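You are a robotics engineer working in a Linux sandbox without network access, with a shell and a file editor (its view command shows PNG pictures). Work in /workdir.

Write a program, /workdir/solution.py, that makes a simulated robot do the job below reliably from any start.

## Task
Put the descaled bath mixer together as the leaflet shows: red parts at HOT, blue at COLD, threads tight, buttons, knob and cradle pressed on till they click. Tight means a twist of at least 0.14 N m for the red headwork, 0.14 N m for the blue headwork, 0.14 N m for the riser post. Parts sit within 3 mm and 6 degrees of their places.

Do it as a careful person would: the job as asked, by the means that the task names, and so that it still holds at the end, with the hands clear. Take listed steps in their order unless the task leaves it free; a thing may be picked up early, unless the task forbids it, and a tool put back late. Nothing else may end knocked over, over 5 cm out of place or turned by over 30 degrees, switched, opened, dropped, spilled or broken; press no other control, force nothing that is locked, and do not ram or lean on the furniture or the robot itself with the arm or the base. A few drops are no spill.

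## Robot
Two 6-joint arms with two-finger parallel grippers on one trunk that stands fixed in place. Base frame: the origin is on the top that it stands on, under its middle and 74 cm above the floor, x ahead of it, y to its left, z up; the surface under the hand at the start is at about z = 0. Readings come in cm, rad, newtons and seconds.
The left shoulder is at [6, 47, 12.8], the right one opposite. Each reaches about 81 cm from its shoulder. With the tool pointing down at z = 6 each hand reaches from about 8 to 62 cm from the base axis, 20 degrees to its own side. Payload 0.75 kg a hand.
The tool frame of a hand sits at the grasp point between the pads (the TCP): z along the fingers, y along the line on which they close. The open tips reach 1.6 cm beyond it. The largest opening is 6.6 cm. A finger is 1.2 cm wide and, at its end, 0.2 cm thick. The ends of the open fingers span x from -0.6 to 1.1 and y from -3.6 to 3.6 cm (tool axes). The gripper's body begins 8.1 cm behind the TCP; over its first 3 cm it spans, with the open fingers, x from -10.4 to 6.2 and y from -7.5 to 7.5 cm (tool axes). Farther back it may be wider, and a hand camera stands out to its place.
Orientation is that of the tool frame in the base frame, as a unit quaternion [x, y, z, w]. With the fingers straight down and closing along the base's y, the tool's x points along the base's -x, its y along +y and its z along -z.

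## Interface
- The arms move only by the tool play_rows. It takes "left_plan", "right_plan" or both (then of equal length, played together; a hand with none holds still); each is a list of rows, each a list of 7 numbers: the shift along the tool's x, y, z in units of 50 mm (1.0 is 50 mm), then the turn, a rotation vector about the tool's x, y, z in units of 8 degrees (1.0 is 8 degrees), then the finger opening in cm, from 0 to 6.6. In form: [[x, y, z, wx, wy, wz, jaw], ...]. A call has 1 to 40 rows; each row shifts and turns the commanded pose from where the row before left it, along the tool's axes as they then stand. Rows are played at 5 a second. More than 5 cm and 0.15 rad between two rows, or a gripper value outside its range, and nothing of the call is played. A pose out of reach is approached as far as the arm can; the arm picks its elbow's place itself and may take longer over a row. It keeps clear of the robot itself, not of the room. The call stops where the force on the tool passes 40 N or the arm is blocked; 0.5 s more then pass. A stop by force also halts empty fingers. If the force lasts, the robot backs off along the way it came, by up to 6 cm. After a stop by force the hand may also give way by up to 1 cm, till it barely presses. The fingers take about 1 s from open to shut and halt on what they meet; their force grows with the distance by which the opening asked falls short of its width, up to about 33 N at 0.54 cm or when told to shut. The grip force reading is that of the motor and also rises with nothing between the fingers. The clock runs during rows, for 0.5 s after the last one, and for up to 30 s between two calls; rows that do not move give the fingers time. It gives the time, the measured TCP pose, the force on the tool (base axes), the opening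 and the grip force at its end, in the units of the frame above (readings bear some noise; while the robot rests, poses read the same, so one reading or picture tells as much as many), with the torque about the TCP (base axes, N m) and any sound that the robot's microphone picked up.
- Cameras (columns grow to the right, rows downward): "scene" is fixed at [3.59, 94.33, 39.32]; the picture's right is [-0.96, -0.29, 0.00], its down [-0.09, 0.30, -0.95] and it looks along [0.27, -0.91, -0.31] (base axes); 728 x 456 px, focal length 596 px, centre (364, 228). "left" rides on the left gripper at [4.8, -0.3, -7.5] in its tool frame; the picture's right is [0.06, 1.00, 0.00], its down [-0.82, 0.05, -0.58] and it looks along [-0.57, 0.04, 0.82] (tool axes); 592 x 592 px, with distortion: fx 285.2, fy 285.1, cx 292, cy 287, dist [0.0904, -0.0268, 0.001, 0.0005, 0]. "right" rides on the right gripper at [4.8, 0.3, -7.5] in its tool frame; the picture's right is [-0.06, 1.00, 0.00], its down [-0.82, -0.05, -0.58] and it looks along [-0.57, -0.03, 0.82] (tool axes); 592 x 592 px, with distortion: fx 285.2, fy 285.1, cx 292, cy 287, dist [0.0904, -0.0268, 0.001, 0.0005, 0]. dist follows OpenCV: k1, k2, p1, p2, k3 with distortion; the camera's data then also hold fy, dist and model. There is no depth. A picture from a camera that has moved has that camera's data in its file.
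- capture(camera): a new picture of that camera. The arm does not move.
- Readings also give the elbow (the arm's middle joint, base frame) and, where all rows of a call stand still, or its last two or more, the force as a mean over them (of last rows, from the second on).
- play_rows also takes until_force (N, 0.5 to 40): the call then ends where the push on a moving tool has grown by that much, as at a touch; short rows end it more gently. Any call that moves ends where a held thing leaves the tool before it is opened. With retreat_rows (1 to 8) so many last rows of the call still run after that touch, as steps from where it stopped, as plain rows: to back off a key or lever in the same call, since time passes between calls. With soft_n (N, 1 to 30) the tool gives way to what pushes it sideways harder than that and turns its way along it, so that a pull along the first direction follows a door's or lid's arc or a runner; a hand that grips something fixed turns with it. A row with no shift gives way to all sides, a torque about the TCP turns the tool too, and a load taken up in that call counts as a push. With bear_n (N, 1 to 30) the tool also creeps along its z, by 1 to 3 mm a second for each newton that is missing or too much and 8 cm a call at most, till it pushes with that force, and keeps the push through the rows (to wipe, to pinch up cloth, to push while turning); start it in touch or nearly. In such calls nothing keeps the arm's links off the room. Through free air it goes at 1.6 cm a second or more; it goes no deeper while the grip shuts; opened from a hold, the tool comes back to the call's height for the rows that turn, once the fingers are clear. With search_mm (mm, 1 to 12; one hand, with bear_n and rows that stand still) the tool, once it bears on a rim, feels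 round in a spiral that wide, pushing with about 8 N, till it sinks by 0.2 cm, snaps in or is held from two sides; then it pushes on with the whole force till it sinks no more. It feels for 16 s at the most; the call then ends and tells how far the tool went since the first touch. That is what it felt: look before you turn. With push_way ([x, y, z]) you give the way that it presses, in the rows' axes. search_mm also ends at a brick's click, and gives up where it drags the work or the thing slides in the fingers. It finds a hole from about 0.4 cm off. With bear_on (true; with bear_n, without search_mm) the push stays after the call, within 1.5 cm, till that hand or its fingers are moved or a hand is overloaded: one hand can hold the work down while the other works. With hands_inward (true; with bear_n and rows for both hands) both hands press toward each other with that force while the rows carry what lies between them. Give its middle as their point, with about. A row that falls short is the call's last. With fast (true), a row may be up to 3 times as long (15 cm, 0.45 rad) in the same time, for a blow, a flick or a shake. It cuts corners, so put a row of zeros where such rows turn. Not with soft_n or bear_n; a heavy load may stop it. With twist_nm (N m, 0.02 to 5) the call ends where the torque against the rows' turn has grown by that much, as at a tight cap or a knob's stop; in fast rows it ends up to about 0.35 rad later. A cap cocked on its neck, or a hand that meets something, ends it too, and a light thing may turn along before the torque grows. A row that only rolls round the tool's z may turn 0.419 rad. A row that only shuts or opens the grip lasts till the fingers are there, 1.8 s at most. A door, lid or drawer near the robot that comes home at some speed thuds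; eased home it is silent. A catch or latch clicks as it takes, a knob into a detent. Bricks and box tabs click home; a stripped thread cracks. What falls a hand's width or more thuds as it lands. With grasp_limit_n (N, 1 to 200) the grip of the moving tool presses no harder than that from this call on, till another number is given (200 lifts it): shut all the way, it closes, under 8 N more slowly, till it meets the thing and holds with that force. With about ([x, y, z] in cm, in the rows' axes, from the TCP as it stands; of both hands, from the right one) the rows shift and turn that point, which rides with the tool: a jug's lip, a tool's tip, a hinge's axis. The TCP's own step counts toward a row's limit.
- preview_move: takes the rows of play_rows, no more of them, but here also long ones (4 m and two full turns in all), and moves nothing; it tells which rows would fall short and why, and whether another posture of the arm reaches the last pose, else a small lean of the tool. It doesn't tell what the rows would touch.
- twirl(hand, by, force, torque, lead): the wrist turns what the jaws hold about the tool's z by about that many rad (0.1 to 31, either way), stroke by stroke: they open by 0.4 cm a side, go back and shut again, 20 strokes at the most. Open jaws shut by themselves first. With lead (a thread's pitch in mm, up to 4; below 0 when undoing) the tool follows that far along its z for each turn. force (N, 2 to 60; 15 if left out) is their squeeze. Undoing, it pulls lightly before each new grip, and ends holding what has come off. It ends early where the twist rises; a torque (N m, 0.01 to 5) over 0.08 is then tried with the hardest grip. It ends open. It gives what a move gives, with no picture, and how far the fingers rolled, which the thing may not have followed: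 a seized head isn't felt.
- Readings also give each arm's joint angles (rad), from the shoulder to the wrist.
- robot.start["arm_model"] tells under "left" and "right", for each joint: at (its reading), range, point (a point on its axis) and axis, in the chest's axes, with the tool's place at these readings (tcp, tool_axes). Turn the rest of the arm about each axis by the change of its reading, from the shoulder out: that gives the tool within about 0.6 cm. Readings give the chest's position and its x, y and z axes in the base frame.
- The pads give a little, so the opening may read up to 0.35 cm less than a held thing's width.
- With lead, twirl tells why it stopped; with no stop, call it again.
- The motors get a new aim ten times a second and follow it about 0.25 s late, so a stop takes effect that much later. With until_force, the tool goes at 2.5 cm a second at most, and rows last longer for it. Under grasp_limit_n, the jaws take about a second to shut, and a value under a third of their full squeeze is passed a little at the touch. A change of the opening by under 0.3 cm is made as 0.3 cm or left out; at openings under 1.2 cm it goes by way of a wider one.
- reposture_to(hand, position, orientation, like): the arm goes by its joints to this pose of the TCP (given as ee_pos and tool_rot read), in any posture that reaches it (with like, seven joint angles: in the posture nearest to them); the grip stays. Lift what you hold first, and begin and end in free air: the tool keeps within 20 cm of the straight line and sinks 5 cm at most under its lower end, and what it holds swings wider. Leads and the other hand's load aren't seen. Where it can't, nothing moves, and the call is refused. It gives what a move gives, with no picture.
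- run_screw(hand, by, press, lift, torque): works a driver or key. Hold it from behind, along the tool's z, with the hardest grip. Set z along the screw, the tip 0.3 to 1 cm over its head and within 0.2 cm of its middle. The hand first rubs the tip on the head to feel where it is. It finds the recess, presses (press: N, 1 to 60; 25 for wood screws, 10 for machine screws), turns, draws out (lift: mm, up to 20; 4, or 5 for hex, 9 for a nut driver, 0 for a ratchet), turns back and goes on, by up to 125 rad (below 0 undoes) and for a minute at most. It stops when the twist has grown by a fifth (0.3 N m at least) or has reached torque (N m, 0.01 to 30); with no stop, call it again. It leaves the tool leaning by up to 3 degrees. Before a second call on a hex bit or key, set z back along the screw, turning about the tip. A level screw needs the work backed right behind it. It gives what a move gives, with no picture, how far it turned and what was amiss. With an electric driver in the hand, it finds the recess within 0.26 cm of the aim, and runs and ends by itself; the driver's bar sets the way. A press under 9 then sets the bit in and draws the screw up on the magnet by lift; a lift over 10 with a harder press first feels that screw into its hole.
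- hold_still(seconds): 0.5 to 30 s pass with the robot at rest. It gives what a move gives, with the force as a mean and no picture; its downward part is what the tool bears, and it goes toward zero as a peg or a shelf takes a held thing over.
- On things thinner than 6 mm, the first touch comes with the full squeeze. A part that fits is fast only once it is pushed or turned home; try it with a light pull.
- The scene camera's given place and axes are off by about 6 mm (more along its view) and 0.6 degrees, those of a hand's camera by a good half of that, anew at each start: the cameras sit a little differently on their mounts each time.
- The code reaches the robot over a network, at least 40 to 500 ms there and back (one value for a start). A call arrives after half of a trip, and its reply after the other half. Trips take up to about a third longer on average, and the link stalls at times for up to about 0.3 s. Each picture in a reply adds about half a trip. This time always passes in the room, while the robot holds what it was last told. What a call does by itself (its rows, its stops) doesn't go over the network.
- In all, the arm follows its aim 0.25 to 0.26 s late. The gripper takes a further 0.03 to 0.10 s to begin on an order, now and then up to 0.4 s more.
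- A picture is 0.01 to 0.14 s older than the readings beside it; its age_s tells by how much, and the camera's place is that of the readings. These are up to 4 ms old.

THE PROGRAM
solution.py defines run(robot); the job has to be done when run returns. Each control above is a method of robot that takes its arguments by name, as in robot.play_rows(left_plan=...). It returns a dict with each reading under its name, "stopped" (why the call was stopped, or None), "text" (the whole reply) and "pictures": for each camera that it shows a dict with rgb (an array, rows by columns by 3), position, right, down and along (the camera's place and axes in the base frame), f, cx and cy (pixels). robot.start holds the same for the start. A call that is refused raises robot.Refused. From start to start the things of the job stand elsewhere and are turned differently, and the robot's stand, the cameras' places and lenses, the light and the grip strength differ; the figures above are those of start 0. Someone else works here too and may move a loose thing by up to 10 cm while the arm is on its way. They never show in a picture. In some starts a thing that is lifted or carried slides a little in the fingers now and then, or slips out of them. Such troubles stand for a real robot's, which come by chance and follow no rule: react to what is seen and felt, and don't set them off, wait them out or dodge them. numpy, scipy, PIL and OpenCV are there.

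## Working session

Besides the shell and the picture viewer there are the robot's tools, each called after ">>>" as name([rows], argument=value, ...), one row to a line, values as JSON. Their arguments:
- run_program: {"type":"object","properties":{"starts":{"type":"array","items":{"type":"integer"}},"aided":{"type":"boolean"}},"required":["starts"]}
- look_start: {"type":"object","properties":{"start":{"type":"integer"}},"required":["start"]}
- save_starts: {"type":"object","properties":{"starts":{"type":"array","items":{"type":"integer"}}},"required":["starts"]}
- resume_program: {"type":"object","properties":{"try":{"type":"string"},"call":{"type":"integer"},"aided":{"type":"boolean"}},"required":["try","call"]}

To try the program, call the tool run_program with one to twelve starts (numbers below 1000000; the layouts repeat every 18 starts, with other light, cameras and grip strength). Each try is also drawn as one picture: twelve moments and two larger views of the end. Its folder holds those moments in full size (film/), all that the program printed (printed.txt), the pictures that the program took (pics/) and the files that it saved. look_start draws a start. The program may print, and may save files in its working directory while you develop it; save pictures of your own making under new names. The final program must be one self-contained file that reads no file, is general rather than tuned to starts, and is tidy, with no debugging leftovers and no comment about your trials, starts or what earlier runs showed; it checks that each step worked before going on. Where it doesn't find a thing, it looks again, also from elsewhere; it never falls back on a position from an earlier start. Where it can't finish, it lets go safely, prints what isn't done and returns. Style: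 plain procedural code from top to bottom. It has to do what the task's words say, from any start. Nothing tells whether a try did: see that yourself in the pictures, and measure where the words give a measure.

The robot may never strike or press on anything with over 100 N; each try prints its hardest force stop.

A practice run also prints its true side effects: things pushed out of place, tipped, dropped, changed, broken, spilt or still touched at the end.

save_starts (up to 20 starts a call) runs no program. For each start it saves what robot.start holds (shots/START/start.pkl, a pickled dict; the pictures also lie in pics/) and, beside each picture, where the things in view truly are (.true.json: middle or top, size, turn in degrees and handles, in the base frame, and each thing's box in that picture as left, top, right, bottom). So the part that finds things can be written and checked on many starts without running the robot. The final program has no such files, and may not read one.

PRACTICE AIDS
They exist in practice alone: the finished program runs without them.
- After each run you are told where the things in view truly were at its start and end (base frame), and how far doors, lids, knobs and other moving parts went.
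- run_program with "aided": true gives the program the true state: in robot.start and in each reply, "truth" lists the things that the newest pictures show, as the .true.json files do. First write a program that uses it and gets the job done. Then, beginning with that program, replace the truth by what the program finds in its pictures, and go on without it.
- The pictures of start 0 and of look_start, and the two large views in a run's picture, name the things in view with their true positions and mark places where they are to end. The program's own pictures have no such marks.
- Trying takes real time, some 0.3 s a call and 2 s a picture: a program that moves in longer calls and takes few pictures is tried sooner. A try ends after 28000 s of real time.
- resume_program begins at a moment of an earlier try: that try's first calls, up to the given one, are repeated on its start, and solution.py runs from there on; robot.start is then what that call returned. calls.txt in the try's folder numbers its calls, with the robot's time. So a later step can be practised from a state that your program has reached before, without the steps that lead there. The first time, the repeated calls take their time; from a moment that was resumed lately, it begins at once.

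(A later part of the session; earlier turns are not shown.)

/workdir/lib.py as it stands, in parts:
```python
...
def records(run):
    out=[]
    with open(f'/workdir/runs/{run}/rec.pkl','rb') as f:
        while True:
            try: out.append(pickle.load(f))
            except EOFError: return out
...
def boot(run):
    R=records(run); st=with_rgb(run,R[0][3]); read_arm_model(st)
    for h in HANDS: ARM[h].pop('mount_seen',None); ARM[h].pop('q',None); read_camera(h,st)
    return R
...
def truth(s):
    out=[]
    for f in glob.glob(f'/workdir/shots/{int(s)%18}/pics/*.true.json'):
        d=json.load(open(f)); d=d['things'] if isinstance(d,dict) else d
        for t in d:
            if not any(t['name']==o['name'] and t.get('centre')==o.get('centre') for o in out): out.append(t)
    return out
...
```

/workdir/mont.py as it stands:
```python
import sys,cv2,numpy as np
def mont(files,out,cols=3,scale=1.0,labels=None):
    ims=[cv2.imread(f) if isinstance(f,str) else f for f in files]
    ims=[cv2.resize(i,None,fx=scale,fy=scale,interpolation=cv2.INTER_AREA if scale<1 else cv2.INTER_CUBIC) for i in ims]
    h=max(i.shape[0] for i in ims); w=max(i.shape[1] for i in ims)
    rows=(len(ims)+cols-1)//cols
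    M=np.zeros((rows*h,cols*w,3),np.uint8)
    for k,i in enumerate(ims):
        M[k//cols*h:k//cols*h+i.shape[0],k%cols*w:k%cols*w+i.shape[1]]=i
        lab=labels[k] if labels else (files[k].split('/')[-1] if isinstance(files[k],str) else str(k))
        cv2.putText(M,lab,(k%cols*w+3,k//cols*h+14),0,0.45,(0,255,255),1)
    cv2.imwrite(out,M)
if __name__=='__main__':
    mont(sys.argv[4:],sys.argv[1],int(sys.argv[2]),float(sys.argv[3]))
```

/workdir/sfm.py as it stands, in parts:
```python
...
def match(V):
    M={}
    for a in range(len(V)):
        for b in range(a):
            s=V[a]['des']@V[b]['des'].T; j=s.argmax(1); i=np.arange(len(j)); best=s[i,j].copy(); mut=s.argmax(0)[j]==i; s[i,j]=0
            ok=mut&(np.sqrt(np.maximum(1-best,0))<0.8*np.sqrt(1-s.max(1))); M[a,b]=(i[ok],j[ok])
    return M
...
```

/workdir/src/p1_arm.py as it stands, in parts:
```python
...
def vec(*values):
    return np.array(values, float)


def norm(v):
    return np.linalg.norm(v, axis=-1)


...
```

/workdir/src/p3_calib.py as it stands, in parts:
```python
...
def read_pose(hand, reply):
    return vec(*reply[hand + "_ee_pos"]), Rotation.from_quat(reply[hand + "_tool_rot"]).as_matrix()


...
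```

```bash
cd /workdir; cat build.py m_dev.py devhook.py lib.py lg.sh t_plan.py t_find.py t_tw.py; ls runs shots
```

```text
"""build.py [main.py]  -> dev solution.py ; build.py final -> clean solution.py"""
import sys,glob,re,os
src=''.join(open(f).read() for f in sorted(glob.glob('/workdir/src/p*.py')))
if sys.argv[1:]==['final']:
    out=''.join(l for l in src.splitlines(True) if not l.rstrip().endswith('#DEV'))
else:
    main=open(sys.argv[1]).read().replace('__RESUME__',repr(os.path.abspath(sys.argv[2]) if len(sys.argv)>2 else None))
    out=("import os,sys\nos.environ['OMP_NUM_THREADS']=os.environ['OPENBLAS_NUM_THREADS']='1'\nsys.path.insert(0,'/workdir')\nfrom devhook import *\n"+src+'\ncv2.setNumThreads(1)\n'+main+
         "\n_run=run\ndef run(robot):\n    try: _run(Wrap(robot))\n    finally: dbg('END wall',round(time.time()-T0),'cpu',round(time.process_time()))\n")
compile(out,'solution.py','exec'); open('/workdir/solution.py','w').write(out); print('built',len(out.splitlines()),'lines')

NAMES={'mixer':'bath mixer body','jumper':'washer jumper','shroud':'bell shroud','piston':'diverter piston','handle':'cross handle','handset':'shower handset','red button':'red index button','blue button':'blue index button','knob':'diverter knob','riser':'riser post','cradle':'handset cradle'}
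def show(v,thing,tag):
    u=project(v,local(v['camera'],points_of(thing)))[0]; c=(u.min(0)+u.max(0))/2; h=np.ptp(u,axis=0).max()*0.75+10
    if tag=='mixer' or h>230: c,h=vec(290,230),230
    s=180/h; M=np.array([[s,0,180-s*c[0]],[0,s,180-s*c[1]]]); im=cv2.warpAffine(v['rgb'][:,:,::-1].copy(),M,(360,360),flags=cv2.INTER_CUBIC)
    for p in outline_points(v,thing['shape'],thing['pose'])[1]@M[:,:2].T+M[:,2]: cv2.circle(im,tuple(np.int32(p*16).tolist()),12,(0,255,0),-1,cv2.LINE_AA,4)
    cv2.imwrite('s%04d_%s.jpg'%(LAST['n'],tag),im)
def tell(hand,thing,tag):
    """true place of the thing on the mixer"""
    if not LAST['truth']: return
    if hand: look(hand)
    T=LAST['truth']; m=[t for t in T if t['name']=='bath mixer body']
    if m: LAST['m']=m[0]
    if 'm' not in LAST: return
    m=LAST['m']; R=rot_z(np.radians(m['yaw'])); M=(vec(*m['centre'])*vec(1,1,0)+R@vec(0,2.3,0),R)
    p=held_pose(hand)[0] if hand and ARM[hand]['held'] else thing['pose'][0]
    c=[t for t in T if t['name']==NAMES.get(thing['kind'],thing['kind'])]
    if not c: return dbg('TRUE',tag,'unseen')
    t=min(c,key=lambda t:norm(vec(*t['centre'])-p)); q=thing['shape']['quads'].reshape(-1,3); mid=(q.min(0)+q.max(0))/2
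    dbg('TRUE',tag,thing['kind'],local(M,vec(*t['centre']))-mid,'tilt',t['tilt'],'yaw',(t['yaw']-m['yaw']+180)%360-180,'mixer',m['centre'],m['yaw'])
RESUME=__RESUME__
def snapshot(goal):
    A={h:{k:v for k,v in ARM[h].items() if k not in('maps','inside')} for h in HANDS}
    T=[dict(t) for t in THINGS]; ids={id(t):n for t,n in zip(THINGS,T)}
    for t in T:
        if t['kind'] in KINDS and t['kind']!='mixer': t['shape']=None
    for h in HANDS:
        if A[h]['held']: A[h]['held']=ids[id(A[h]['held'])]
        if 'plan' in A[h]: A[h]['plan']={k:(True if k=='thing' else v) for k,v in A[h]['plan'].items()}
    pickle.dump((A,T,{k:v for k,v in JOB.items() if k not in('robot','cloud')},[s is goal for s in STEPS].index(True),LAST.get('m')),open('state%04d.pkl'%LAST['n'],'wb'))
def resume(todo):
    A,T,J,k,m=pickle.load(open(RESUME,'rb'))
    for h in HANDS: ARM[h].update(A[h])
    for t in T: t['shape']=t['shape'] or KINDS[t['kind']][0]
    THINGS[:]=T; JOB.update(J); del todo[:k]
    if m: LAST['m']=m
    return True
"""dev: wraps the robot so that every call and reply is recorded; dbg() goes to dbg.txt"""
import pickle,time,os,cv2,numpy as np
T0=time.time(); REC=[]; LAST={'t':0.0,'n':0,'truth':None}
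def dbg(*a,level=1):
    with np.printoptions(precision=2,suppress=True,linewidth=220):
        s=' '.join(('%.3g'%x if isinstance(x,(float,np.floating)) else str(x)) for x in a)
    with open('dbg.txt','a') as f: f.write(('  ' if level>1 else '')+'[%d %.0fs] '%(LAST['n'],LAST['t'])+s+'\n')
def keep(name,k,r):
    d={a:b for a,b in r.items() if a!='pictures'}; d['pictures']={}
    for c,p in r.get('pictures',{}).items():
        f='im%04d_%s.png'%(LAST['n'],c[0]); cv2.imwrite(f,p['rgb'][:,:,::-1]); d['pictures'][c]=dict({a:b for a,b in p.items() if a!='rgb'},file=f)
    LAST['t']=r.get('time',LAST['t']); LAST['truth']=r.get('truth',LAST['truth'])
    with open('rec.pkl','ab') as f: pickle.dump((LAST['n'],name,k,d,time.time()-T0),f)
def stash(kind,**k):
    with open('stash.pkl','ab') as f: pickle.dump((LAST['n'],kind,k),f)
class Wrap:
    def __init__(s,robot): s.r=robot; s.start=robot.start; s.Refused=robot.Refused; keep('start',{},robot.start)
    def __getattr__(s,name):
        def f(**k):
            r=getattr(s.r,name)(**k); LAST['n']+=1; keep(name,k,r); return r
        return f
"""dev: load the src modules into one namespace, plus helpers for old recordings"""
import os
os.environ.setdefault('OMP_NUM_THREADS','1'); os.environ.setdefault('OPENBLAS_NUM_THREADS','1')
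import glob,pickle,sys,time
def dbg(*a,**k): pass
for _f in sorted(glob.glob('/workdir/src/p*.py')): exec(compile(open(_f).read(),_f,'exec'))
np.set_printoptions(precision=2,suppress=True,linewidth=170); cv2.setNumThreads(1)
from mont import mont
deg=np.degrees; rad=np.radians
if 'clear_pixels' not in globals():
    def clear_pixels(v):
        m=ARM[v['hand']]['inside'].astype(np.uint8)
        cv2.fillPoly(m,[np.array([[0,235],[205,205],[205,250],[60,592],[0,592]]),np.array([[592,235],[378,205],[378,250],[510,592],[592,592]])],0); return m>0
def load_old(run):
    st=pickle.load(open(f'/workdir/shots/{run.split("start")[1]}/start.pkl','rb')); read_arm_model(st)
    for h in HANDS: read_camera(h,st); ARM[h].pop('mount_seen',None)
    V=[]; prev={}
    for d in pickle.load(open(f'/workdir/runs/{run}/log.pkl','rb')):
        h=d['h']
        if d['kind']=='play':
            q=solve(h,read_pose(h,d))
            if h in prev: ARM[h]['play']=np.clip(ARM[h]['play']+(q-prev[h])/0.004,-1,1)
            prev[h]=q
        else:
            pic=dict(d['cam'],rgb=cv2.imread(f'/workdir/runs/{run}/'+d['file'])[:,:,::-1].copy())
            v=make_view(h,pic,6.6); v['thing']=d.get('thing'); v['truth']=d.get('truth'); v['name']=run[4:]+' '+d['file'][2:5]; V.append(v)
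    return V
def load_cal(run):
    V=load_old(run); cal,cams=pickle.load(open(f'/workdir/runs/{run}/cal.pkl','rb'))
    for h in HANDS: ARM[h]['cal']=cal[h]
    for v,c in zip(V,cams): v['camera']=c
    return V
def records(run):
    out=[]
    with open(f'/workdir/runs/{run}/rec.pkl','rb') as f:
        while True:
            try: out.append(pickle.load(f))
            except EOFError: return out
def stashes(run):
    out=[]
    with open(f'/workdir/runs/{run}/stash.pkl','rb') as f:
        while True:
            try: out.append(pickle.load(f))
            except EOFError: return out
def with_rgb(run,d):
    d=dict(d,pictures={c:dict(p,rgb=cv2.imread(f'/workdir/runs/{run}/'+p['file'])[:,:,::-1].copy()) for c,p in d['pictures'].items()}); return d
def boot(run):
    R=records(run); st=with_rgb(run,R[0][3]); read_arm_model(st)
    for h in HANDS: ARM[h].pop('mount_seen',None); ARM[h].pop('q',None); read_camera(h,st)
    return R
def load_views(run,tags=None):
    R={r[0]:r for r in boot(run)}; V=[]
    for n,kind,k in stashes(run):
        if kind=='view' and (tags is None or k['tag'] in tags):
            h=k['hand']; ARM[h]['play']=k['play']; v=make_view(h,with_rgb(run,R[n][3])['pictures'][h],k['jaw'])
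            v.update(tag=k['tag'],n=n,name=run[4:]+' %d'%n,meta=k); V.append(v)
    return V
def bgr(v): return v['rgb'][:,:,::-1].copy()
import json
def truth(s):
    out=[]
    for f in glob.glob(f'/workdir/shots/{int(s)%18}/pics/*.true.json'):
        d=json.load(open(f)); d=d['things'] if isinstance(d,dict) else d
        for t in d:
            if not any(t['name']==o['name'] and t.get('centre')==o.get('centre') for o in out): out.append(t)
    return out
def overlay(v,shape,pose,out=400,pad=1.25,col=(0,255,0),more=()):
    u=project(v,local(v['camera'],carry(pose,shape['centres'])))[0]; c=(u.min(0)+u.max(0))/2; h=min(np.ptp(u,axis=0).max()*pad/2+4,330); s=out/2/h
    M=np.array([[s,0,out/2-s*c[0]],[0,s,out/2-s*c[1]]]); im=cv2.warpAffine(bgr(v),M,(out,out),flags=cv2.INTER_CUBIC)
    for sh,po,cl in [(shape,pose,col)]*any(col)+list(more):
        e,m,a,l=outline_points(v,sh,po)
        for p in m@M[:,:2].T+M[:,2]: cv2.circle(im,tuple(np.int32(p*16).tolist()),14,cl,-1,cv2.LINE_AA,4)
    return im

def load_any(run,fresh=False):
    """calibrated views of any run (cached)"""
    old=int(run[:3])<7
    V=load_old(run) if old else load_views(run,['survey'])
    f=f'/workdir/runs/{run}/cal3.pkl'
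    if fresh or not os.path.exists(f):
        calibrate(V); pickle.dump(({h:ARM[h]['cal'] for h in HANDS},[v['camera'] for v in V],JOB['cloud']),open(f,'wb'))
    cal,cams,JOB['cloud']=pickle.load(open(f,'rb'))
    for h in HANDS: ARM[h]['cal']=cal[h]
    for v,c in zip(V,cams): v['camera']=c
    return V

def load_state(run,n):
    """THINGS, cal and level as they were at the last look up to call n"""
    boot(run); k=[k for m,kind,k in stashes(run) if kind=='view' and m<=n][-1]
    for h in HANDS: ARM[h]['cal']=k['cal'][h]
    JOB['level']=k['level']; THINGS[:]=[new_thing(a,p) for a,p in k['things'] if a in KINDS]
    return k
#!/bin/bash
# lg.sh RUN [pattern]  -> filtered log
grep -v "^  " runs/$1/dbg.txt | sed -E 's/ \/ (left|right) joints allow a turn about the tool.s z of: \[[^]]*\]//; s/(left|right) joints allow a turn about the tool.s z of: \[[^]]*\]( \/ )?//' | grep -v "SAYS $" | grep -E "${2:-.}" | cut -c1-${3:-220}
from lib import *
import lib
def world(s):
    run='007_start%d'%s; JOB['level']=ORIGIN; V=load_any(run); f=f'runs/{run}/things.pkl'; THINGS.clear()
    T,JOB['level']=pickle.load(open(f,'rb')); THINGS[:]=T
    for t in THINGS:
        if t['kind'] in KINDS: t['shape']=KINDS[t['kind']][0]
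    foot = joined(lathe([(10, 0, BLACK), (10, 7, BLACK), (6, 8, BLACK), (6, 17, BLACK), (0, 17)], ORIGIN, circle(48), 1))
    THINGS.extend({"kind": "arm", "shape": foot, "pose": (ARM[hand]["shoulder"] * vec(1, 1, 0), EYE)} for hand in HANDS)
    for h in HANDS: ARM[h].update(q=solve(h,(vec(22,46*np.sign(ARM[h]['shoulder'][1]),24),DOWN)),held=None)
def plan_all():
    out=[]
    for step in STEPS:
        for it in range(4):
            t1=time.time(); p=plan_fetch([t for t in THINGS if t['kind']==step['kind']],step)
            txt='%s %.1f'%(step['kind'].replace('headwork','hw').replace('button','bt'),p['cost'])
            if p['cost']<np.inf: txt+=' %s%d/%d'%(p['hand'][0],p['key'][2],p['key'][0])+('n' if p['spare']<1 else '')
            if time.time()-t1>8: txt+=' (%.0fs)'%(time.time()-t1)
            if p['cost']==np.inf: out.append(txt); thing=[t for t in THINGS if t['kind']==step['kind']][0]; break
            thing=p['thing']
            if 'place' in p['goal']: out.append(txt); break
            thing['pose']=seat_of(p['goal'],p['spin']); out.append(txt+' RELAY %s t%d'%(thing['kind'],deg(angle(thing['pose'][1][:,2],UP))))
        thing['pose']=seat_of(step)
        if step['how']=='screw': q=screwing_plan(thing,step); out.append('scr %.1f %.1f'%(q['cost'],q.get('stroke',0)))
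        fix_to_mixer(thing,step)
    return ' | '.join(out)
if __name__=='__main__':
  for s in map(int,sys.argv[1:]):
    world(s); t0=time.time(); o=plan_all(); print(s,'%.0fs'%(time.time()-t0),o,flush=True)
from lib import *
import lib
PARTS=['piston','jumper','jumper','red headwork','blue headwork','shroud','shroud','handle','handle','knob','red button','blue button','riser','cradle','handset']
f=open('find%s.txt'%sys.argv[1],'w')
def dbg(*a,**k): print(*[('%.2f'%x if isinstance(x,(float,np.floating)) else x) for x in a],file=f,flush=True)
lib.dbg=dbg
for s in map(int,sys.argv[1:]):
    JOB['level']=ORIGIN; run='007_start%d'%s; V=load_any(run); GT=pickle.load(open(f'runs/{run}/gt.pkl','rb')); THINGS.clear(); dbg('START',s)
    for h in HANDS: learn_table_colour(h,[v for v in V if v['hand']==h])
    t=time.time(); a=find(list(SLABS),V,*TABLE); level_world(V); find_leaflet(); dbg('leaf',THINGS[-1]['pose'][0],np.ptp(THINGS[-1]['shape']['centres'],axis=0)); t1=time.time(); b=find(PARTS,V,*TABLE); t2=time.time()
    bad=[]
    for k,p,sup in GT:
        p=chain(JOB['level'],p); g=new_thing(k,p); c=[(norm(middle_of(g)-middle_of(x)),x) for x in THINGS if x['kind']==k]
        if not c: continue
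        d,x=min(c,key=lambda a:a[0]); an=deg(angle(p[1][:,2],x['pose'][1][:,2]))
        if k=='piston': an=min(an,180-an)
        if d>0.15 or an>5: bad.append('%s %.2f %d (gt %.2f now %.2f)'%(k,d,an,sup,x['match']))
    print(s,'missing',a+b,'t %.0f %.0f'%(t1-t,t2-t1),[(x['kind'],round(float(x['match']),2)) for x in THINGS if x.get('match',1)<0.55],bad,flush=True)
from lib import *
run=sys.argv[1]; h=sys.argv[2]; a,b=int(sys.argv[3]),int(sys.argv[4]); R=boot(run); cum=0; q0=None
for n,name,k,d,w in R:
    if a<=n<=b and name=='play_rows':
        p=read_pose(h,d); q=solve(h,p); rows=np.array(k[h+'_plan']); q0=q if q0 is None else q0
        print(n,'cmd %.3f'%rad(8*rows[:,5].sum()),'dq',(1000*(q-q0)).round(),'tq',(vec(*d[h+'_torque'])@p[1]).round(2),'F',d[h+'_ft_force'],d[h+'_opening'],d[h+'_grasp_force'],'S' if d['stopped'] else ''); q0=q
runs:
002_start1
003_start0
004_start0
005_start0
005_start11
005_start2
006_start1
006_start14
007_start0
007_start1
007_start11
007_start2
007_start3
007_start5
007_start7
007_start9
008_start0
008_start1
008_start2
008_start3
009_start0
009_start11
009_start2
009_start3
009_start5
009_start9
010_start10
010_start12
010_start13
010_start4
010_start6
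010_start8

shots:
0
1
10
11
12
13
14
15
16
17
2
3
4
5
6
7
8
9
```

```bash
cd /workdir; ./lg.sh 010_start4 "PLAN|SETBACK|DONE|missing|FOUND|AGAIN" 160 | head -50; ./lg.sh 010_start4 . 200 | awk '/DONE 12/{f=1} f' | head -30; ls runs/010_start4/state*|tr '\n' ' '|sed 's/runs.010_start4.//g'
```

```text
[38 85s] missing ['riser']
[76 209s] PLAN piston 0.623 piston direct left (1, 0, -10) [32.23 23.63  2.4 ]
[96 258s] DONE 1 None
[96 258s] PLAN jumper 0.842 jumper direct left (1, 0, 10) [16.24 31.74  2.3 ]
[115 301s] DONE 2 None
[115 301s] PLAN jumper 1.47 jumper direct left (1, 0, 30) [15.94 35.27  2.3 ]
[134 342s] DONE 3 None
[134 342s] PLAN red headwork 2.67 red headwork direct left (2, 0, 70) [34.65 34.94  2.13]
[228 522s] DONE 4 None
[228 522s] PLAN blue headwork 1.71 blue headwork direct left (1, 0, 60) [35.59 26.36  2.13]
[317 702s] DONE 5 None
[317 702s] PLAN shroud 0.0705 shroud direct left (0, 0, 0) [27.51 28.38  2.35]
[340 752s] DONE 6 None
[340 752s] PLAN shroud 0.992 shroud direct left (0, 0, -30) [27.48 35.77  2.35]
[342 760s] SETBACK the shroud is not where it was
[350 776s] AGAIN shroud 4 [-0.04  0.03  0.1 ] [0.67 1.   4.  ]
[350 776s] FOUND shroud [27.45 35.8   2.44] 0.435 0.672
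[350 776s] PLAN shroud 0.994 shroud direct left (0, 0, -30) [27.45 35.8   2.35]
[352 782s] SETBACK the shroud is not where it was
[360 803s] AGAIN shroud 4 [-0.05 -0.01 -1.29] [0.08 0.15 4.  ]
[360 803s] FOUND shroud [26.98 26.69  2.45] 0.51 0.687
[360 803s] PLAN shroud 0.987 shroud direct left (0, 0, -30) [26.98 26.69  2.35]
[381 851s] DONE 7 None
[381 851s] PLAN handle 1.94 handle relay right (0, 0, 0) [ 36.14 -35.28   1.8 ]
[398 893s] PLAN handle 0.476 handle direct left (0, 0, 0) [14.    0.08  1.01]
[421 942s] DONE 8 None
[421 942s] PLAN handle 0.815 handle direct right (0, 0, 0) [ 30.92 -16.84   1.8 ]
[443 988s] DONE 9 None
[443 988s] PLAN knob 0.0831 knob direct left (0, 0, 0) [26.58 22.25  1.9 ]
[463 1032s] DONE 10 None
[463 1032s] PLAN red button 0.518 red button direct left (1, 0, 0) [16.25 24.31  1.16]
[481 1073s] DONE 11 None
[481 1073s] PLAN blue button 0.56 blue button direct left (1, 0, -30) [17.51 19.8   1.19]
[502 1119s] DONE 12 None
[1413 3662s] DONE 12 it could not be made fast
[502 1119s] DONE 12 None
[1413 3662s] DONE 12 it could not be made fast
[1414 3672s] END wall 7258 cpu 226
state0076.pkl state0083.pkl state0096.pkl state0102.pkl state0115.pkl state0121.pkl state0134.pkl state0142.pkl state0184.pkl state0228.pkl state0234.pkl state0248.pkl state0317.pkl state0324.pkl state0340.pkl state0342.pkl state0350.pkl state0352.pkl state0360.pkl state0366.pkl state0381.pkl state0388.pkl state0398.pkl state0406.pkl state0421.pkl state0428.pkl state0443.pkl state0450.pkl state0463.pkl state0469.pkl state0481.pkl state0487.pkl state0502.pkl state0539.pkl state0577.pkl state0615.pkl state0653.pkl state0691.pkl state0729.pkl state0767.pkl state0805.pkl state0843.pkl state0881.pkl state0919.pkl state0957.pkl state0995.pkl state1033.pkl state1071.pkl state1109.pkl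 state1147.pkl state1185.pkl state1223.pkl state1261.pkl state1299.pkl state1337.pkl state1375.pkl 
```

View /workdir/runs/010_start4/film.png

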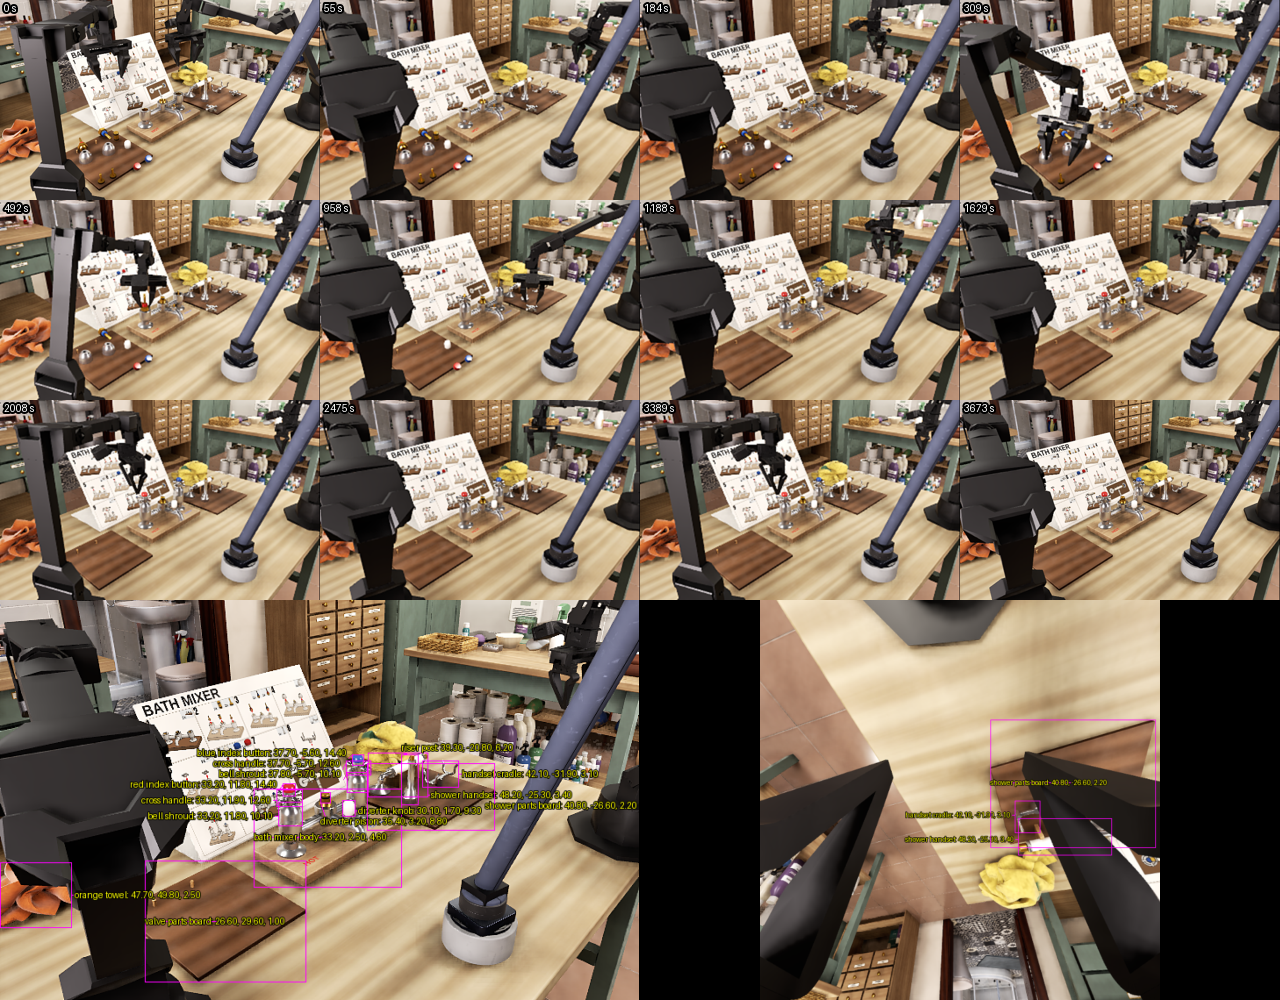

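```bash
cd /workdir; grep -E "riser" runs/010_start4/dbg.txt | head -40 | cut -c1-170; for s in 6 12; do echo == $s; ./lg.sh 010_start$s "missing|PLAN|SETBACK|FOUND|AGAIN|DONE" 150 | head -24; done
```

```text
  [38 85s] likely riser [27.6 28.4  0.8] [0. 0. 1.] 0.559
  [38 85s] likely riser [25.56 30.9   2.7 ] [ 0.63 -0.77 -0.1 ] 0.476
  [38 85s] likely riser [25.56 26.31  2.7 ] [ 0.63  0.77 -0.1 ] 0.468
  [38 85s] likely riser [24.8  30.25  2.7 ] [ 0.88 -0.46 -0.1 ] 0.45
  [38 85s] guess riser [28.56 30.33  2.43] 0.207 [0.28 0.75 5.  ] False
  [38 85s] likely riser [27.6 36.   0.8] [0. 0. 1.] 0.549
  [38 85s] likely riser [22.44 37.98  2.7 ] [ 0.94 -0.33 -0.1 ] 0.429
  [38 85s] guess riser [27.45 35.97  6.41] 0.167 [0.29 0.58 5.  ] False
  [38 85s] likely riser [ 48.1  -25.81   2.7 ] [ 0.4  -0.91 -0.1 ] 0.521
  [38 85s] likely riser [ 50.4 -32.    0.8] [0. 0. 1.] 0.479
  [38 85s] likely riser [ 50.7  -33.39   2.7 ] [-0.4   0.91 -0.1 ] 0.435
  [38 85s] likely riser [ 49.14 -33.71   2.7 ] [ 0.27  0.96 -0.1 ] 0.433
  [38 85s] likely riser [ 47.38 -26.06   2.7 ] [ 0.73 -0.68 -0.1 ] 0.416
  [38 85s] guess riser [ 50.32 -29.86   2.35] 0.167 [0.2  0.82 5.  ] False
  [38 85s] likely riser [ 46.  -18.4   0.8] [0. 0. 1.] 0.509
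  [38 85s] likely riser [ 42.8  -16.95   2.7 ] [ 0.88 -0.46 -0.1 ] 0.481
  [38 85s] likely riser [ 43.56 -14.31   2.7 ] [ 0.63 -0.77 -0.1 ] 0.463
  [38 85s] likely riser [ 46.   -12.76   2.7 ] [ 0.   -0.99 -0.1 ] 0.444
  [38 85s] likely riser [ 42.58 -20.74   2.7 ] [ 0.73  0.68 -0.1 ] 0.44
  [38 85s] guess riser [ 45.88 -18.53   6.48] 0.164 [0.25 0.65 5.  ] False
  [38 85s] likely riser [26.6  27.02  2.7 ] [ 0.52  0.85 -0.1 ] 0.505
  [38 85s] likely riser [26.98 26.86  2.7 ] [ 0.14  0.99 -0.1 ] 0.444
  [38 85s] likely riser [27.82 37.14  2.7 ] [-0.14 -0.99 -0.1 ] 0.427
  [38 85s] likely riser [26.45 28.28  2.7 ] [ 0.81  0.57 -0.1 ] 0.409
  [38 85s] likely riser [28.46 27.09  2.7 ] [-0.27  0.96 -0.1 ] 0.393
  [38 85s] guess riser [28.93 31.74  1.34] 0.258 [0.33 0.78 5.  ] False
  [38 85s] guess riser [28.93 31.74  1.34] 0.258 [0.33 0.78 5.  ] False
  [38 85s] guess riser [28.56 30.33  2.43] 0.207 [0.28 0.75 5.  ] True
  [38 85s] guess riser [27.45 35.97  6.41] 0.167 [0.29 0.58 5.  ] True
  [38 85s] guess riser [ 50.32 -29.86   2.35] 0.167 [0.2  0.82 5.  ] False
  [38 85s] guess riser [ 45.88 -18.53   6.48] 0.164 [0.25 0.65 5.  ] False
[38 85s] missing ['riser']
  [76 209s] likely riser [27.6 28.4  0.8] [0. 0. 1.] 0.564
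  [76 209s] likely riser [25.56 31.3   2.7 ] [ 0.63 -0.77 -0.1 ] 0.461
  [76 209s] likely riser [24.   30.25  2.7 ] [ 0.88 -0.46 -0.1 ] 0.436
  [76 209s] guess riser [27.54 28.65  6.26] 0.262 [0.35 0.74 5.  ] True
  [76 209s] likely riser [27.6 36.   0.8] [0. 0. 1.] 0.551
  [76 209s] likely riser [22.44 37.98  2.7 ] [ 0.94 -0.33 -0.1 ] 0.433
  [76 209s] guess riser [27.47 35.99  6.12] 0.256 [0.31 0.82 5.  ] True
  [76 209s] likely riser [ 48.1  -25.81   2.7 ] [ 0.4  -0.91 -0.1 ] 0.531
== 6
[38 71s] missing ['jumper']
[76 183s] PLAN piston 0.629 piston direct left (1, 0, -10) [38.35 25.98  2.4 ]
[98 227s] DONE 1 None
[98 227s] PLAN jumper 0.948 jumper direct left (1, 0, 10) [25.5  31.49  2.3 ]
[119 263s] DONE 2 None
[536 1261s] PLAN jumper 18.5 jumper relay left (0, 0.35, -100) [22.47 39.33  0.84]
[555 1330s] PLAN jumper inf
[555 1330s] SETBACK there is no way to take the jumper
[564 1346s] AGAIN jumper 4 [0.06 0.04 0.14] [0.66 1.   4.  ]
[564 1346s] FOUND jumper [13.96  6.17  0.93] 99.7 0.658
[564 1346s] PLAN jumper 6.95 jumper direct right (0, 0.35, -70) [13.96  6.17  0.93]
[569 1393s] SETBACK something is in the fingers' way
[571 1396s] PLAN jumper inf
[571 1396s] SETBACK there is no way to take the jumper
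[580 1422s] AGAIN jumper 4 [ 0.08 -0.15 -0.11] [0.65 1.   4.  ]
[580 1422s] FOUND jumper [13.98  6.15  0.82] 99.6 0.652
[580 1422s] PLAN jumper 10.1 jumper direct right (0, 0.35, -90) [13.98  6.15  0.82]
[585 1451s] SETBACK something is in the fingers' way
[587 1454s] PLAN jumper inf
[587 1454s] SETBACK there is no way to take the jumper
[596 1480s] AGAIN jumper 4 [ 0.17 -0.12  0.09] [0.66 1.   4.  ]
[596 1480s] FOUND jumper [14.    6.18  0.9 ] 99.9 0.657
[596 1480s] PLAN jumper 10.4 jumper direct right (0, 0.35, -70) [14.    6.18  0.9 ]
[601 1527s] SETBACK something is in the fingers' way
== 12
[38 66s] missing ['shroud']
[76 171s] PLAN piston 1.25 piston direct left (1, 0, -20) [32.36 34.53  2.4 ]
[97 213s] DONE 1 None
[97 213s] PLAN jumper 1.41 jumper direct left (1, 0, 30) [25.49 25.48  2.3 ]
[117 249s] DONE 2 None
[117 249s] PLAN jumper 1.03 jumper direct left (1, 0, 10) [36.64 22.47  2.3 ]
[137 284s] DONE 3 None
[137 284s] PLAN red headwork 2.92 red headwork relay left (0, 0, 100) [48.43 29.42  1.4 ]
[154 340s] PLAN red headwork 1.38 red headwork direct left (1, 0, -80) [13.94  1.96  1.75]
[214 448s] DONE 4 None
[214 448s] PLAN blue headwork 4.41 blue headwork direct left (2, 0.35, -80) [42.81 25.4   1.41]
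[294 581s] DONE 5 None
[294 581s] PLAN shroud 0.991 shroud direct left (0, 0, -30) [30.84 24.05  2.35]
[318 622s] DONE 6 None
[393 785s] PLAN shroud 0.854 shroud direct left (0, 0, 30) [41.   17.32  1.69]
[396 803s] SETBACK the shroud is not where it was
[404 817s] AGAIN shroud 4 [0.1  0.05 0.15] [0.5  0.88 4.  ]
[404 817s] FOUND shroud [41.05 17.34  2.11] 17.9 0.647
[404 817s] PLAN shroud 0.752 shroud direct left (0, 0, 20) [41.05 17.34  2.11]
[427 856s] DONE 7 None
[427 856s] PLAN handle 1.17 handle direct right (0, 0, 0) [ 31.9  -35.48   1.8 ]
[451 897s] DONE 8 None
[451 897s] PLAN handle 0.488 handle direct right (0, 0, 0) [ 27.5  -18.21   1.  ]
[474 929s] DONE 9 None
```

```bash
cd /workdir; cat > t_x.py <<'E'
from lib import *
for s in range(18):
    T=truth(s); print(s,' | '.join('%s %s t%d'%(t['name'].split()[-1][:6],np.round(t['centre']).astype(int).tolist(),t.get('tilt',0)) for t in T if any(k in t['name'] for k in('jumper','riser','handset','piston','body'))and 'cradle' not in t['name']), [round(t['yaw']) for t in T if t['name'] in('bath mixer body','shower handset')])
for run in ['010_start%d'%s for s in (4,6,8,10,12,13)]+['009_start%d'%s for s in (0,2,3,5,9,11)]:
    seen={}; out=[]
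    s=int(run.split('start')[1]); T0=truth(s)
    for n,name,k,d,w in records(run):
        if n>80: break
        for t in d.get('truth',[]):
            c=[norm(vec(*t['centre'])-o['centre']) for o in T0 if o['name']==t['name'] and 'centre' in o] if 'centre' in t else []
            if c and min(c)>1.5 and t['name'] not in seen: seen[t['name']]=1; out.append((n,t['name'],t['centre'],t.get('tilt')))
    print(run,out)
E
python3 t_x.py
```

```text
0 body [34, 4, 5] t0 | jumper [32, 36, 2] t0 | jumper [37, 41, 2] t0 | piston [31, 26, 2] t0 | handse [39, -26, 3] t6 | post [32, -19, 6] t0 [-94, -94]
1 body [31, 2, 5] t0 | jumper [29, 34, 2] t0 | jumper [12, 28, 1] t104 | piston [29, 30, 2] t0 | handse [44, -26, 3] t7 | post [36, -22, 2] t96 [-80, -79]
2 body [28, -1, 5] t0 | jumper [10, 23, 1] t104 | jumper [16, 26, 2] t0 | piston [28, 35, 2] t0 | handse [46, -30, 3] t6 | post [37, -25, 6] t0 [117, -76]
3 body [35, 2, 5] t0 | jumper [12, 32, 2] t28 | jumper [28, 40, 2] t0 | piston [32, 26, 2] t0 | handse [48, -27, 3] t6 | post [39, -22, 6] t0 [105, -79]
4 body [33, 2, 5] t0 | jumper [16, 35, 2] t0 | jumper [16, 32, 2] t0 | piston [32, 24, 2] t0 | handse [48, -25, 3] t6 | post [39, -21, 6] t0 [-76, -76]
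5 body [33, 1, 5] t0 | jumper [26, 38, 2] t0 | jumper [34, 33, 2] t0 | piston [41, 20, 2] t0 | handse [38, -30, 3] t6 | post [33, -16, 3] t90 [-95, -95]
6 body [25, 1, 5] t0 | jumper [22, 39, 1] t104 | jumper [25, 32, 2] t0 | piston [38, 26, 2] t0 | handse [38, -33, 3] t6 | post [30, -26, 6] t0 [-165, -90]
7 body [36, -3, 5] t0 | jumper [33, 28, 2] t0 | jumper [22, 26, 2] t0 | piston [18, 33, 1] t90 | handse [47, -34, 3] t6 | post [30, -30, 2] t101 [-82, -87]
8 body [28, 4, 5] t0 | jumper [40, 42, 2] t0 | jumper [36, 36, 2] t0 | piston [40, 29, 2] t0 | handse [35, -25, 3] t6 | post [29, -17, 6] t0 [-16, -100]
9 body [30, 2, 5] t0 | jumper [36, 32, 2] t0 | jumper [23, 37, 2] t0 | piston [29, 30, 2] t0 | handse [40, -28, 3] t6 | post [33, -17, 2] t91 [-85, -85]
10 body [31, 4, 5] t0 | jumper [22, 28, 2] t0 | jumper [9, 33, 1] t104 | piston [30, 29, 2] t0 | handse [45, -26, 3] t6 | post [36, -20, 6] t0 [-76, -83]
11 body [26, 1, 5] t0 | jumper [30, 37, 2] t0 | jumper [29, 30, 2] t0 | piston [35, 21, 2] t0 | handse [36, -30, 3] t7 | post [29, -23, 2] t96 [-90, -96]
12 body [30, -4, 5] t0 | jumper [37, 22, 2] t0 | jumper [26, 26, 2] t0 | piston [33, 34, 2] t0 | handse [46, -32, 3] t6 | post [38, -30, 2] t96 [-173, -81]
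13 body [33, 4, 5] t0 | jumper [37, 38, 2] t26 | jumper [25, 35, 2] t0 | piston [36, 33, 2] t0 | handse [48, -26, 3] t6 | post [38, -10, 1] t96 [-76, -80]
14 body [30, -5, 5] t0 | jumper [17, 29, 2] t0 | jumper [26, 31, 2] t0 | piston [24, 35, 2] t0 | handse [44, -28, 3] t6 | post [36, -23, 6] t0 [9, -82]
15 body [36, -3, 5] t0 | jumper [46, 18, 2] t0 | jumper [25, 27, 1] t104 | piston [31, 32, 2] t0 | handse [40, -35, 3] t6 | post [33, -27, 6] t0 [-96, -96]
16 body [32, -1, 5] t0 | jumper [36, 33, 2] t0 | jumper [22, 30, 2] t0 | piston [39, 40, 2] t0 | handse [49, -27, 3] t6 | post [40, -22, 6] t0 [-127, -78]
17 body [38, 4, 5] t0 | jumper [29, 38, 2] t0 | jumper [29, 34, 2] t0 | piston [26, 44, 1] t90 | handse [47, -28, 3] t6 | post [39, -22, 6] t0 [-87, -89]
010_start4 []
010_start6 []
010_start8 [(45, 'diverter piston', [39.7, 29.0, 6.0], 0), (65, 'washer jumper', [36.4, 36.5, 6.0], 1)]
010_start10 [(46, 'diverter piston', [29.7, 28.8, 6.4], 0), (65, 'washer jumper', [21.4, 27.9, 6.3], 0)]
010_start12 []
010_start13 [(45, 'diverter piston', [35.6, 33.0, 6.4], 0), (66, 'washer jumper', [24.6, 35.5, 6.3], 0)]
009_start0 [(45, 'diverter piston', [31.1, 26.0, 6.3], 1), (68, 'washer jumper', [36.7, 40.7, 6.2], 0)]
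009_start2 [(45, 'diverter piston', [28.3, 35.2, 6.3], 0), (70, 'washer jumper', [16.2, 25.8, 6.3], 0)]
009_start3 [(45, 'diverter piston', [32.4, 25.8, 6.3], 1), (70, 'washer jumper', [12.1, 32.5, 5.6], 27)]
009_start5 [(40, 'diverter piston', [40.4, 26.7, 2.4], 0), (53, 'washer jumper', [34.1, 33.2, 6.4], 0)]
009_start9 [(46, 'diverter piston', [28.9, 29.9, 6.1], 1), (70, 'washer jumper', [23.1, 37.1, 6.3], 1)]
009_start11 [(5, 'cross handle', [17.7, -33.6, 1.8], 0), (45, 'diverter piston', [35.3, 20.5, 6.2], 0), (68, 'washer jumper', [30.3, 36.9, 6.3], 1)]
```

```bash
cd /workdir; cat > t_x.py <<'E'
from lib import *
import re
for run,a,b in (('010_start6',564,570),('010_start10',80,110)):
    for n,name,k,d,w in boot(run):
        if a<=n<=b and name=='play_rows':
            h='left' if 'left_plan' in k else 'right'; p=read_pose(h,d)
            t=[l for l in d['text'].split('\n') if not re.match(r'(left|right)_|time|chest|(left|right) joints allow',l)]
            print(run,n,h,len(k[h+'_plan']),p[0],p[1][:,2],p[1][:,0],d[h+'_ft_force'],' '.join(t)[:330])
E
python3 t_x.py | cut -c1-480 | head -30; ./lg.sh 010_start10 "PLAN|SETBACK|DONE|at part" 150 | head -20
```

```text
010_start6 565 left 24 [22.09 46.28 23.82] [ 0.01  0.03 -1.  ] [-1.    0.   -0.01] [2.3, -1.7, 1.4] 
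010_start6 566 right 35 [12.91  5.36  5.88] [ 0.49 -0.04 -0.87] [0.87 0.05 0.48] [0.6, -6.3, 0.3] 
010_start6 568 right 5 [13.21  5.52  4.63] [ 0.55 -0.08 -0.83] [0.84 0.08 0.54] [0.4, -5.7, 1.3] right hand out of reach, approached as far as the arm can: row 3 (row 3: the arm would meet the robot's body; short by 0.8 cm and 0.052 rad)
010_start6 569 right 5 [13.23  5.52  4.64] [ 0.55 -0.08 -0.83] [0.84 0.08 0.54] [1.2, -3.2, 0.8] right hand out of reach, approached as far as the arm can: row 1 (row 1: the arm would meet the robot's body; short by 1.3 cm and 0.017 rad)
010_start6 570 right 2 [13.23  5.52  4.64] [ 0.55 -0.08 -0.83] [0.84 0.08 0.54] [1.5, -4.6, 0.5] 
010_start10 80 left 2 [30.77 13.11 12.19] [-0.03 -0.21 -0.98] [ 0.04 -0.98  0.21] [-0.4, 0.3, -3.0] 
010_start10 82 left 2 [30.71 13.38 12.17] [-0.03 -0.21 -0.98] [ 0.06 -0.98  0.2 ] [4.4, -4.0, 0.6] 
010_start10 83 left 2 [30.71 13.6  11.67] [-0.04 -0.2  -0.98] [ 0.06 -0.98  0.2 ] [-1.3, 0.6, 0.7] 
010_start10 84 left 4 [30.85 13.55 11.2 ] [-0.03 -0.2  -0.98] [ 0.05 -0.98  0.2 ] [1.2, -0.7, 2.4] 
010_start10 85 left 3 [30.76 13.38 10.72] [-0.03 -0.21 -0.98] [ 0.05 -0.98  0.21] [0.8, -1.2, 2.3] 
010_start10 86 left 1 [30.79 13.4  10.69] [-0.03 -0.21 -0.98] [ 0.05 -0.98  0.2 ] [0.7, 0.3, -0.6] 
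010_start10 87 left 2 [30.85 13.43 10.67] [-0.03 -0.2  -0.98] [ 0.05 -0.98  0.2 ] [0.9, -0.4, -1.4] 
010_start10 88 left 5 [30.77 13.52 14.3 ] [-0.03 -0.21 -0.98] [ 0.05 -0.98  0.2 ] [-0.9, -0.5, -2.9] 
010_start10 89 left 2 [30.72 13.53 14.37] [-0.03 -0.2  -0.98] [ 0.05 -0.98  0.2 ] [0.8, -0.7, -1.0] 
010_start10 91 left 20 [ 7.85 31.53  6.55] [ 0.43  0.24 -0.87] [-0.77 -0.4  -0.49] [-0.8, -4.8, -0.8] left hand out of reach, approached as far as the arm can: row 15 (row 15: the arm would meet the robot's body; short by 0.7 cm and 0.035 rad)
010_start10 93 left 6 [ 7.89 31.56  6.59] [ 0.44  0.23 -0.87] [-0.77 -0.4  -0.5 ] [-0.5, -3.6, -1.9] left hand out of reach, approached as far as the arm can: row 1 (row 1: the arm would meet the robot's body; short by 1.3 cm and 0.052 rad)
010_start10 94 left 7 [ 8.03 32.98  3.63] [ 0.48  0.2  -0.85] [-0.81 -0.28 -0.52] [-0.3, -1.2, 3.0] left hand out of reach, approached as far as the arm can: row 5 (row 5: the arm would meet the robot's body; short by 0.9 cm and 0.017 rad)
010_start10 95 left 6 [ 8.08 32.22  9.66] [ 0.44  0.2  -0.87] [-0.84 -0.25 -0.48] [0.8, 0.2, -3.1] 
010_start10 96 left 33 [ 8.61 33.16  7.33] [ 0.37  0.18 -0.91] [0.13 0.96 0.25] [0.0, 0.7, -0.2] stops so far: 1 stopped in row 22 (left hand): the arm was blocked (arm near the robot's body); the commanded pose is now the measured one
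010_start10 97 left 24 [ 8.26 33.54  6.77] [ 0.44  0.2  -0.88] [-0.69  0.7  -0.18] [0.6, -0.8, 2.0] left hand out of reach, approached as far as the arm can: row 10 (row 10: the arm would meet the robot's body; short by 0.0 cm and 0.052 rad) stops so far: 1
010_start10 99 left 16 [ 8.26 33.53  6.71] [ 0.44  0.2  -0.87] [-0.69  0.7  -0.19] [-0.1, 0.1, 1.3] left hand out of reach, approached as far as the arm can: row 1 (row 1: the arm would meet the robot's body; short by 0.2 cm and 0.07 rad) stops so far: 1
010_start10 100 left 15 [ 8.69 34.1   6.65] [ 0.49  0.25 -0.83] [-0.81  0.49 -0.33] [-0.4, 0.2, 2.1] left hand out of reach, approached as far as the arm can: row 5 (row 5: the arm would meet the robot's body; short by 0.4 cm and 0.087 rad) stops so far: 1
010_start10 101 left 2 [ 8.73 34.1   6.6 ] [ 0.49  0.25 -0.83] [-0.81  0.49 -0.33] [0.9, -0.5, 1.1] stops so far: 1
010_start10 102 left 11 [ 9.65 29.95 14.5 ] [ 0.46  0.31 -0.83] [-0.32  0.93  0.17] [2.2, 0.9, -2.7] stops so far: 1
010_start10 103 left 18 [10.59 32.91  8.05] [ 0.38  0.25 -0.89] [0.56 0.71 0.44] [0.5, 1.1, -1.8] stops so far: 2 stopped in row 13 (left hand): the arm was blocked (arm near the robot's body); the commanded pose is now the measured one
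010_start10 104 left 9 [ 9.9  32.68  7.9 ] [ 0.38  0.23 -0.89] [0.63 0.64 0.44] [-1.0, -3.6, 0.3] left hand out of reach, approached as far as the arm can: row 2 (row 2: the arm would meet the robot's body; short by 0.7 cm and 0.087 rad) stops so far: 2
010_start10 106 left 8 [ 9.86 32.67  7.95] [ 0.38  0.22 -0.9 ] [0.64 0.63 0.43] [-0.4, -3.0, -0.2] left hand out of reach, approached as far as the arm can: row 1 (row 1: the arm would meet the robot's body; short by 1.0 cm and 0.07 rad) stops so far: 2
010_start10 107 left 10 [10.16 33.46  4.67] [ 0.39  0.28 -0.88] [0.76 0.44 0.48] [-0.4, -0.8, 2.7] stops so far: 2
010_start10 108 left 2 [10.16 33.48  4.62] [ 0.39  0.29 -0.88] [0.76 0.44 0.48] [-0.1, -0.6, 1.7] stops so far: 2
010_start10 109 left 6 [12.04 33.61 11.84] [ 0.37  0.4  -0.84] [0.64 0.54 0.54] [0.7, 0.1, -3.1] stops so far: 2
[38 68s] PLAN piston 0.626 piston direct left (1, 0, -10) [30.07 28.8   2.4 ]
[44 110s] at part [ 0.33 -1.73  1.42] [ 1.1 -0.2  3.1]
[59 129s] DONE 1 None
[59 129s] PLAN jumper 0.85 jumper direct left (1, 0, 10) [21.96 27.72  2.3 ]
[63 142s] at part [-0.26  0.01 -0.88] [ 0.7 -0.9  2.6]
[90 173s] DONE 2 None
[90 173s] PLAN jumper 7.28 jumper direct left (0, 0.35, 70) [ 9.36 33.38  1.12]
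[94 193s] at part [-0.4  -7.53 22.72] [-0.3 -1.2  3. ]
[94 193s] SETBACK something is in the fingers' way
[95 195s] PLAN jumper 7.54 jumper direct left (0, 0.35, -80) [ 9.31 33.4   1.11]
[96 213s] SETBACK stopped in row 22 (left hand): the arm was blocked (arm near the robot's body); the commanded pose is now the measured one
[96 213s] PLAN jumper 9.01 jumper direct left (0, 0.35, 70) [ 9.31 33.4   1.11]
[100 231s] at part [ 7.17  4.96 54.37] [-0.4  0.2  2.1]
[100 231s] SETBACK something is in the fingers' way
[102 235s] PLAN jumper 8.87 jumper direct left (0, 0.35, -80) [ 9.36 33.32  1.06]
[103 268s] SETBACK stopped in row 13 (left hand): the arm was blocked (arm near the robot's body); the commanded pose is now the measured one
[103 268s] PLAN jumper 10.4 jumper direct left (0, 0.35, -80) [ 9.36 33.32  1.06]
[107 303s] at part [26.3   0.67 35.34] [-0.4 -0.8  2.7]
[107 303s] SETBACK something is in the fingers' way
[109 306s] PLAN jumper 12 jumper direct left (0, 0.35, -80) [ 9.24 33.29  1.06]
```

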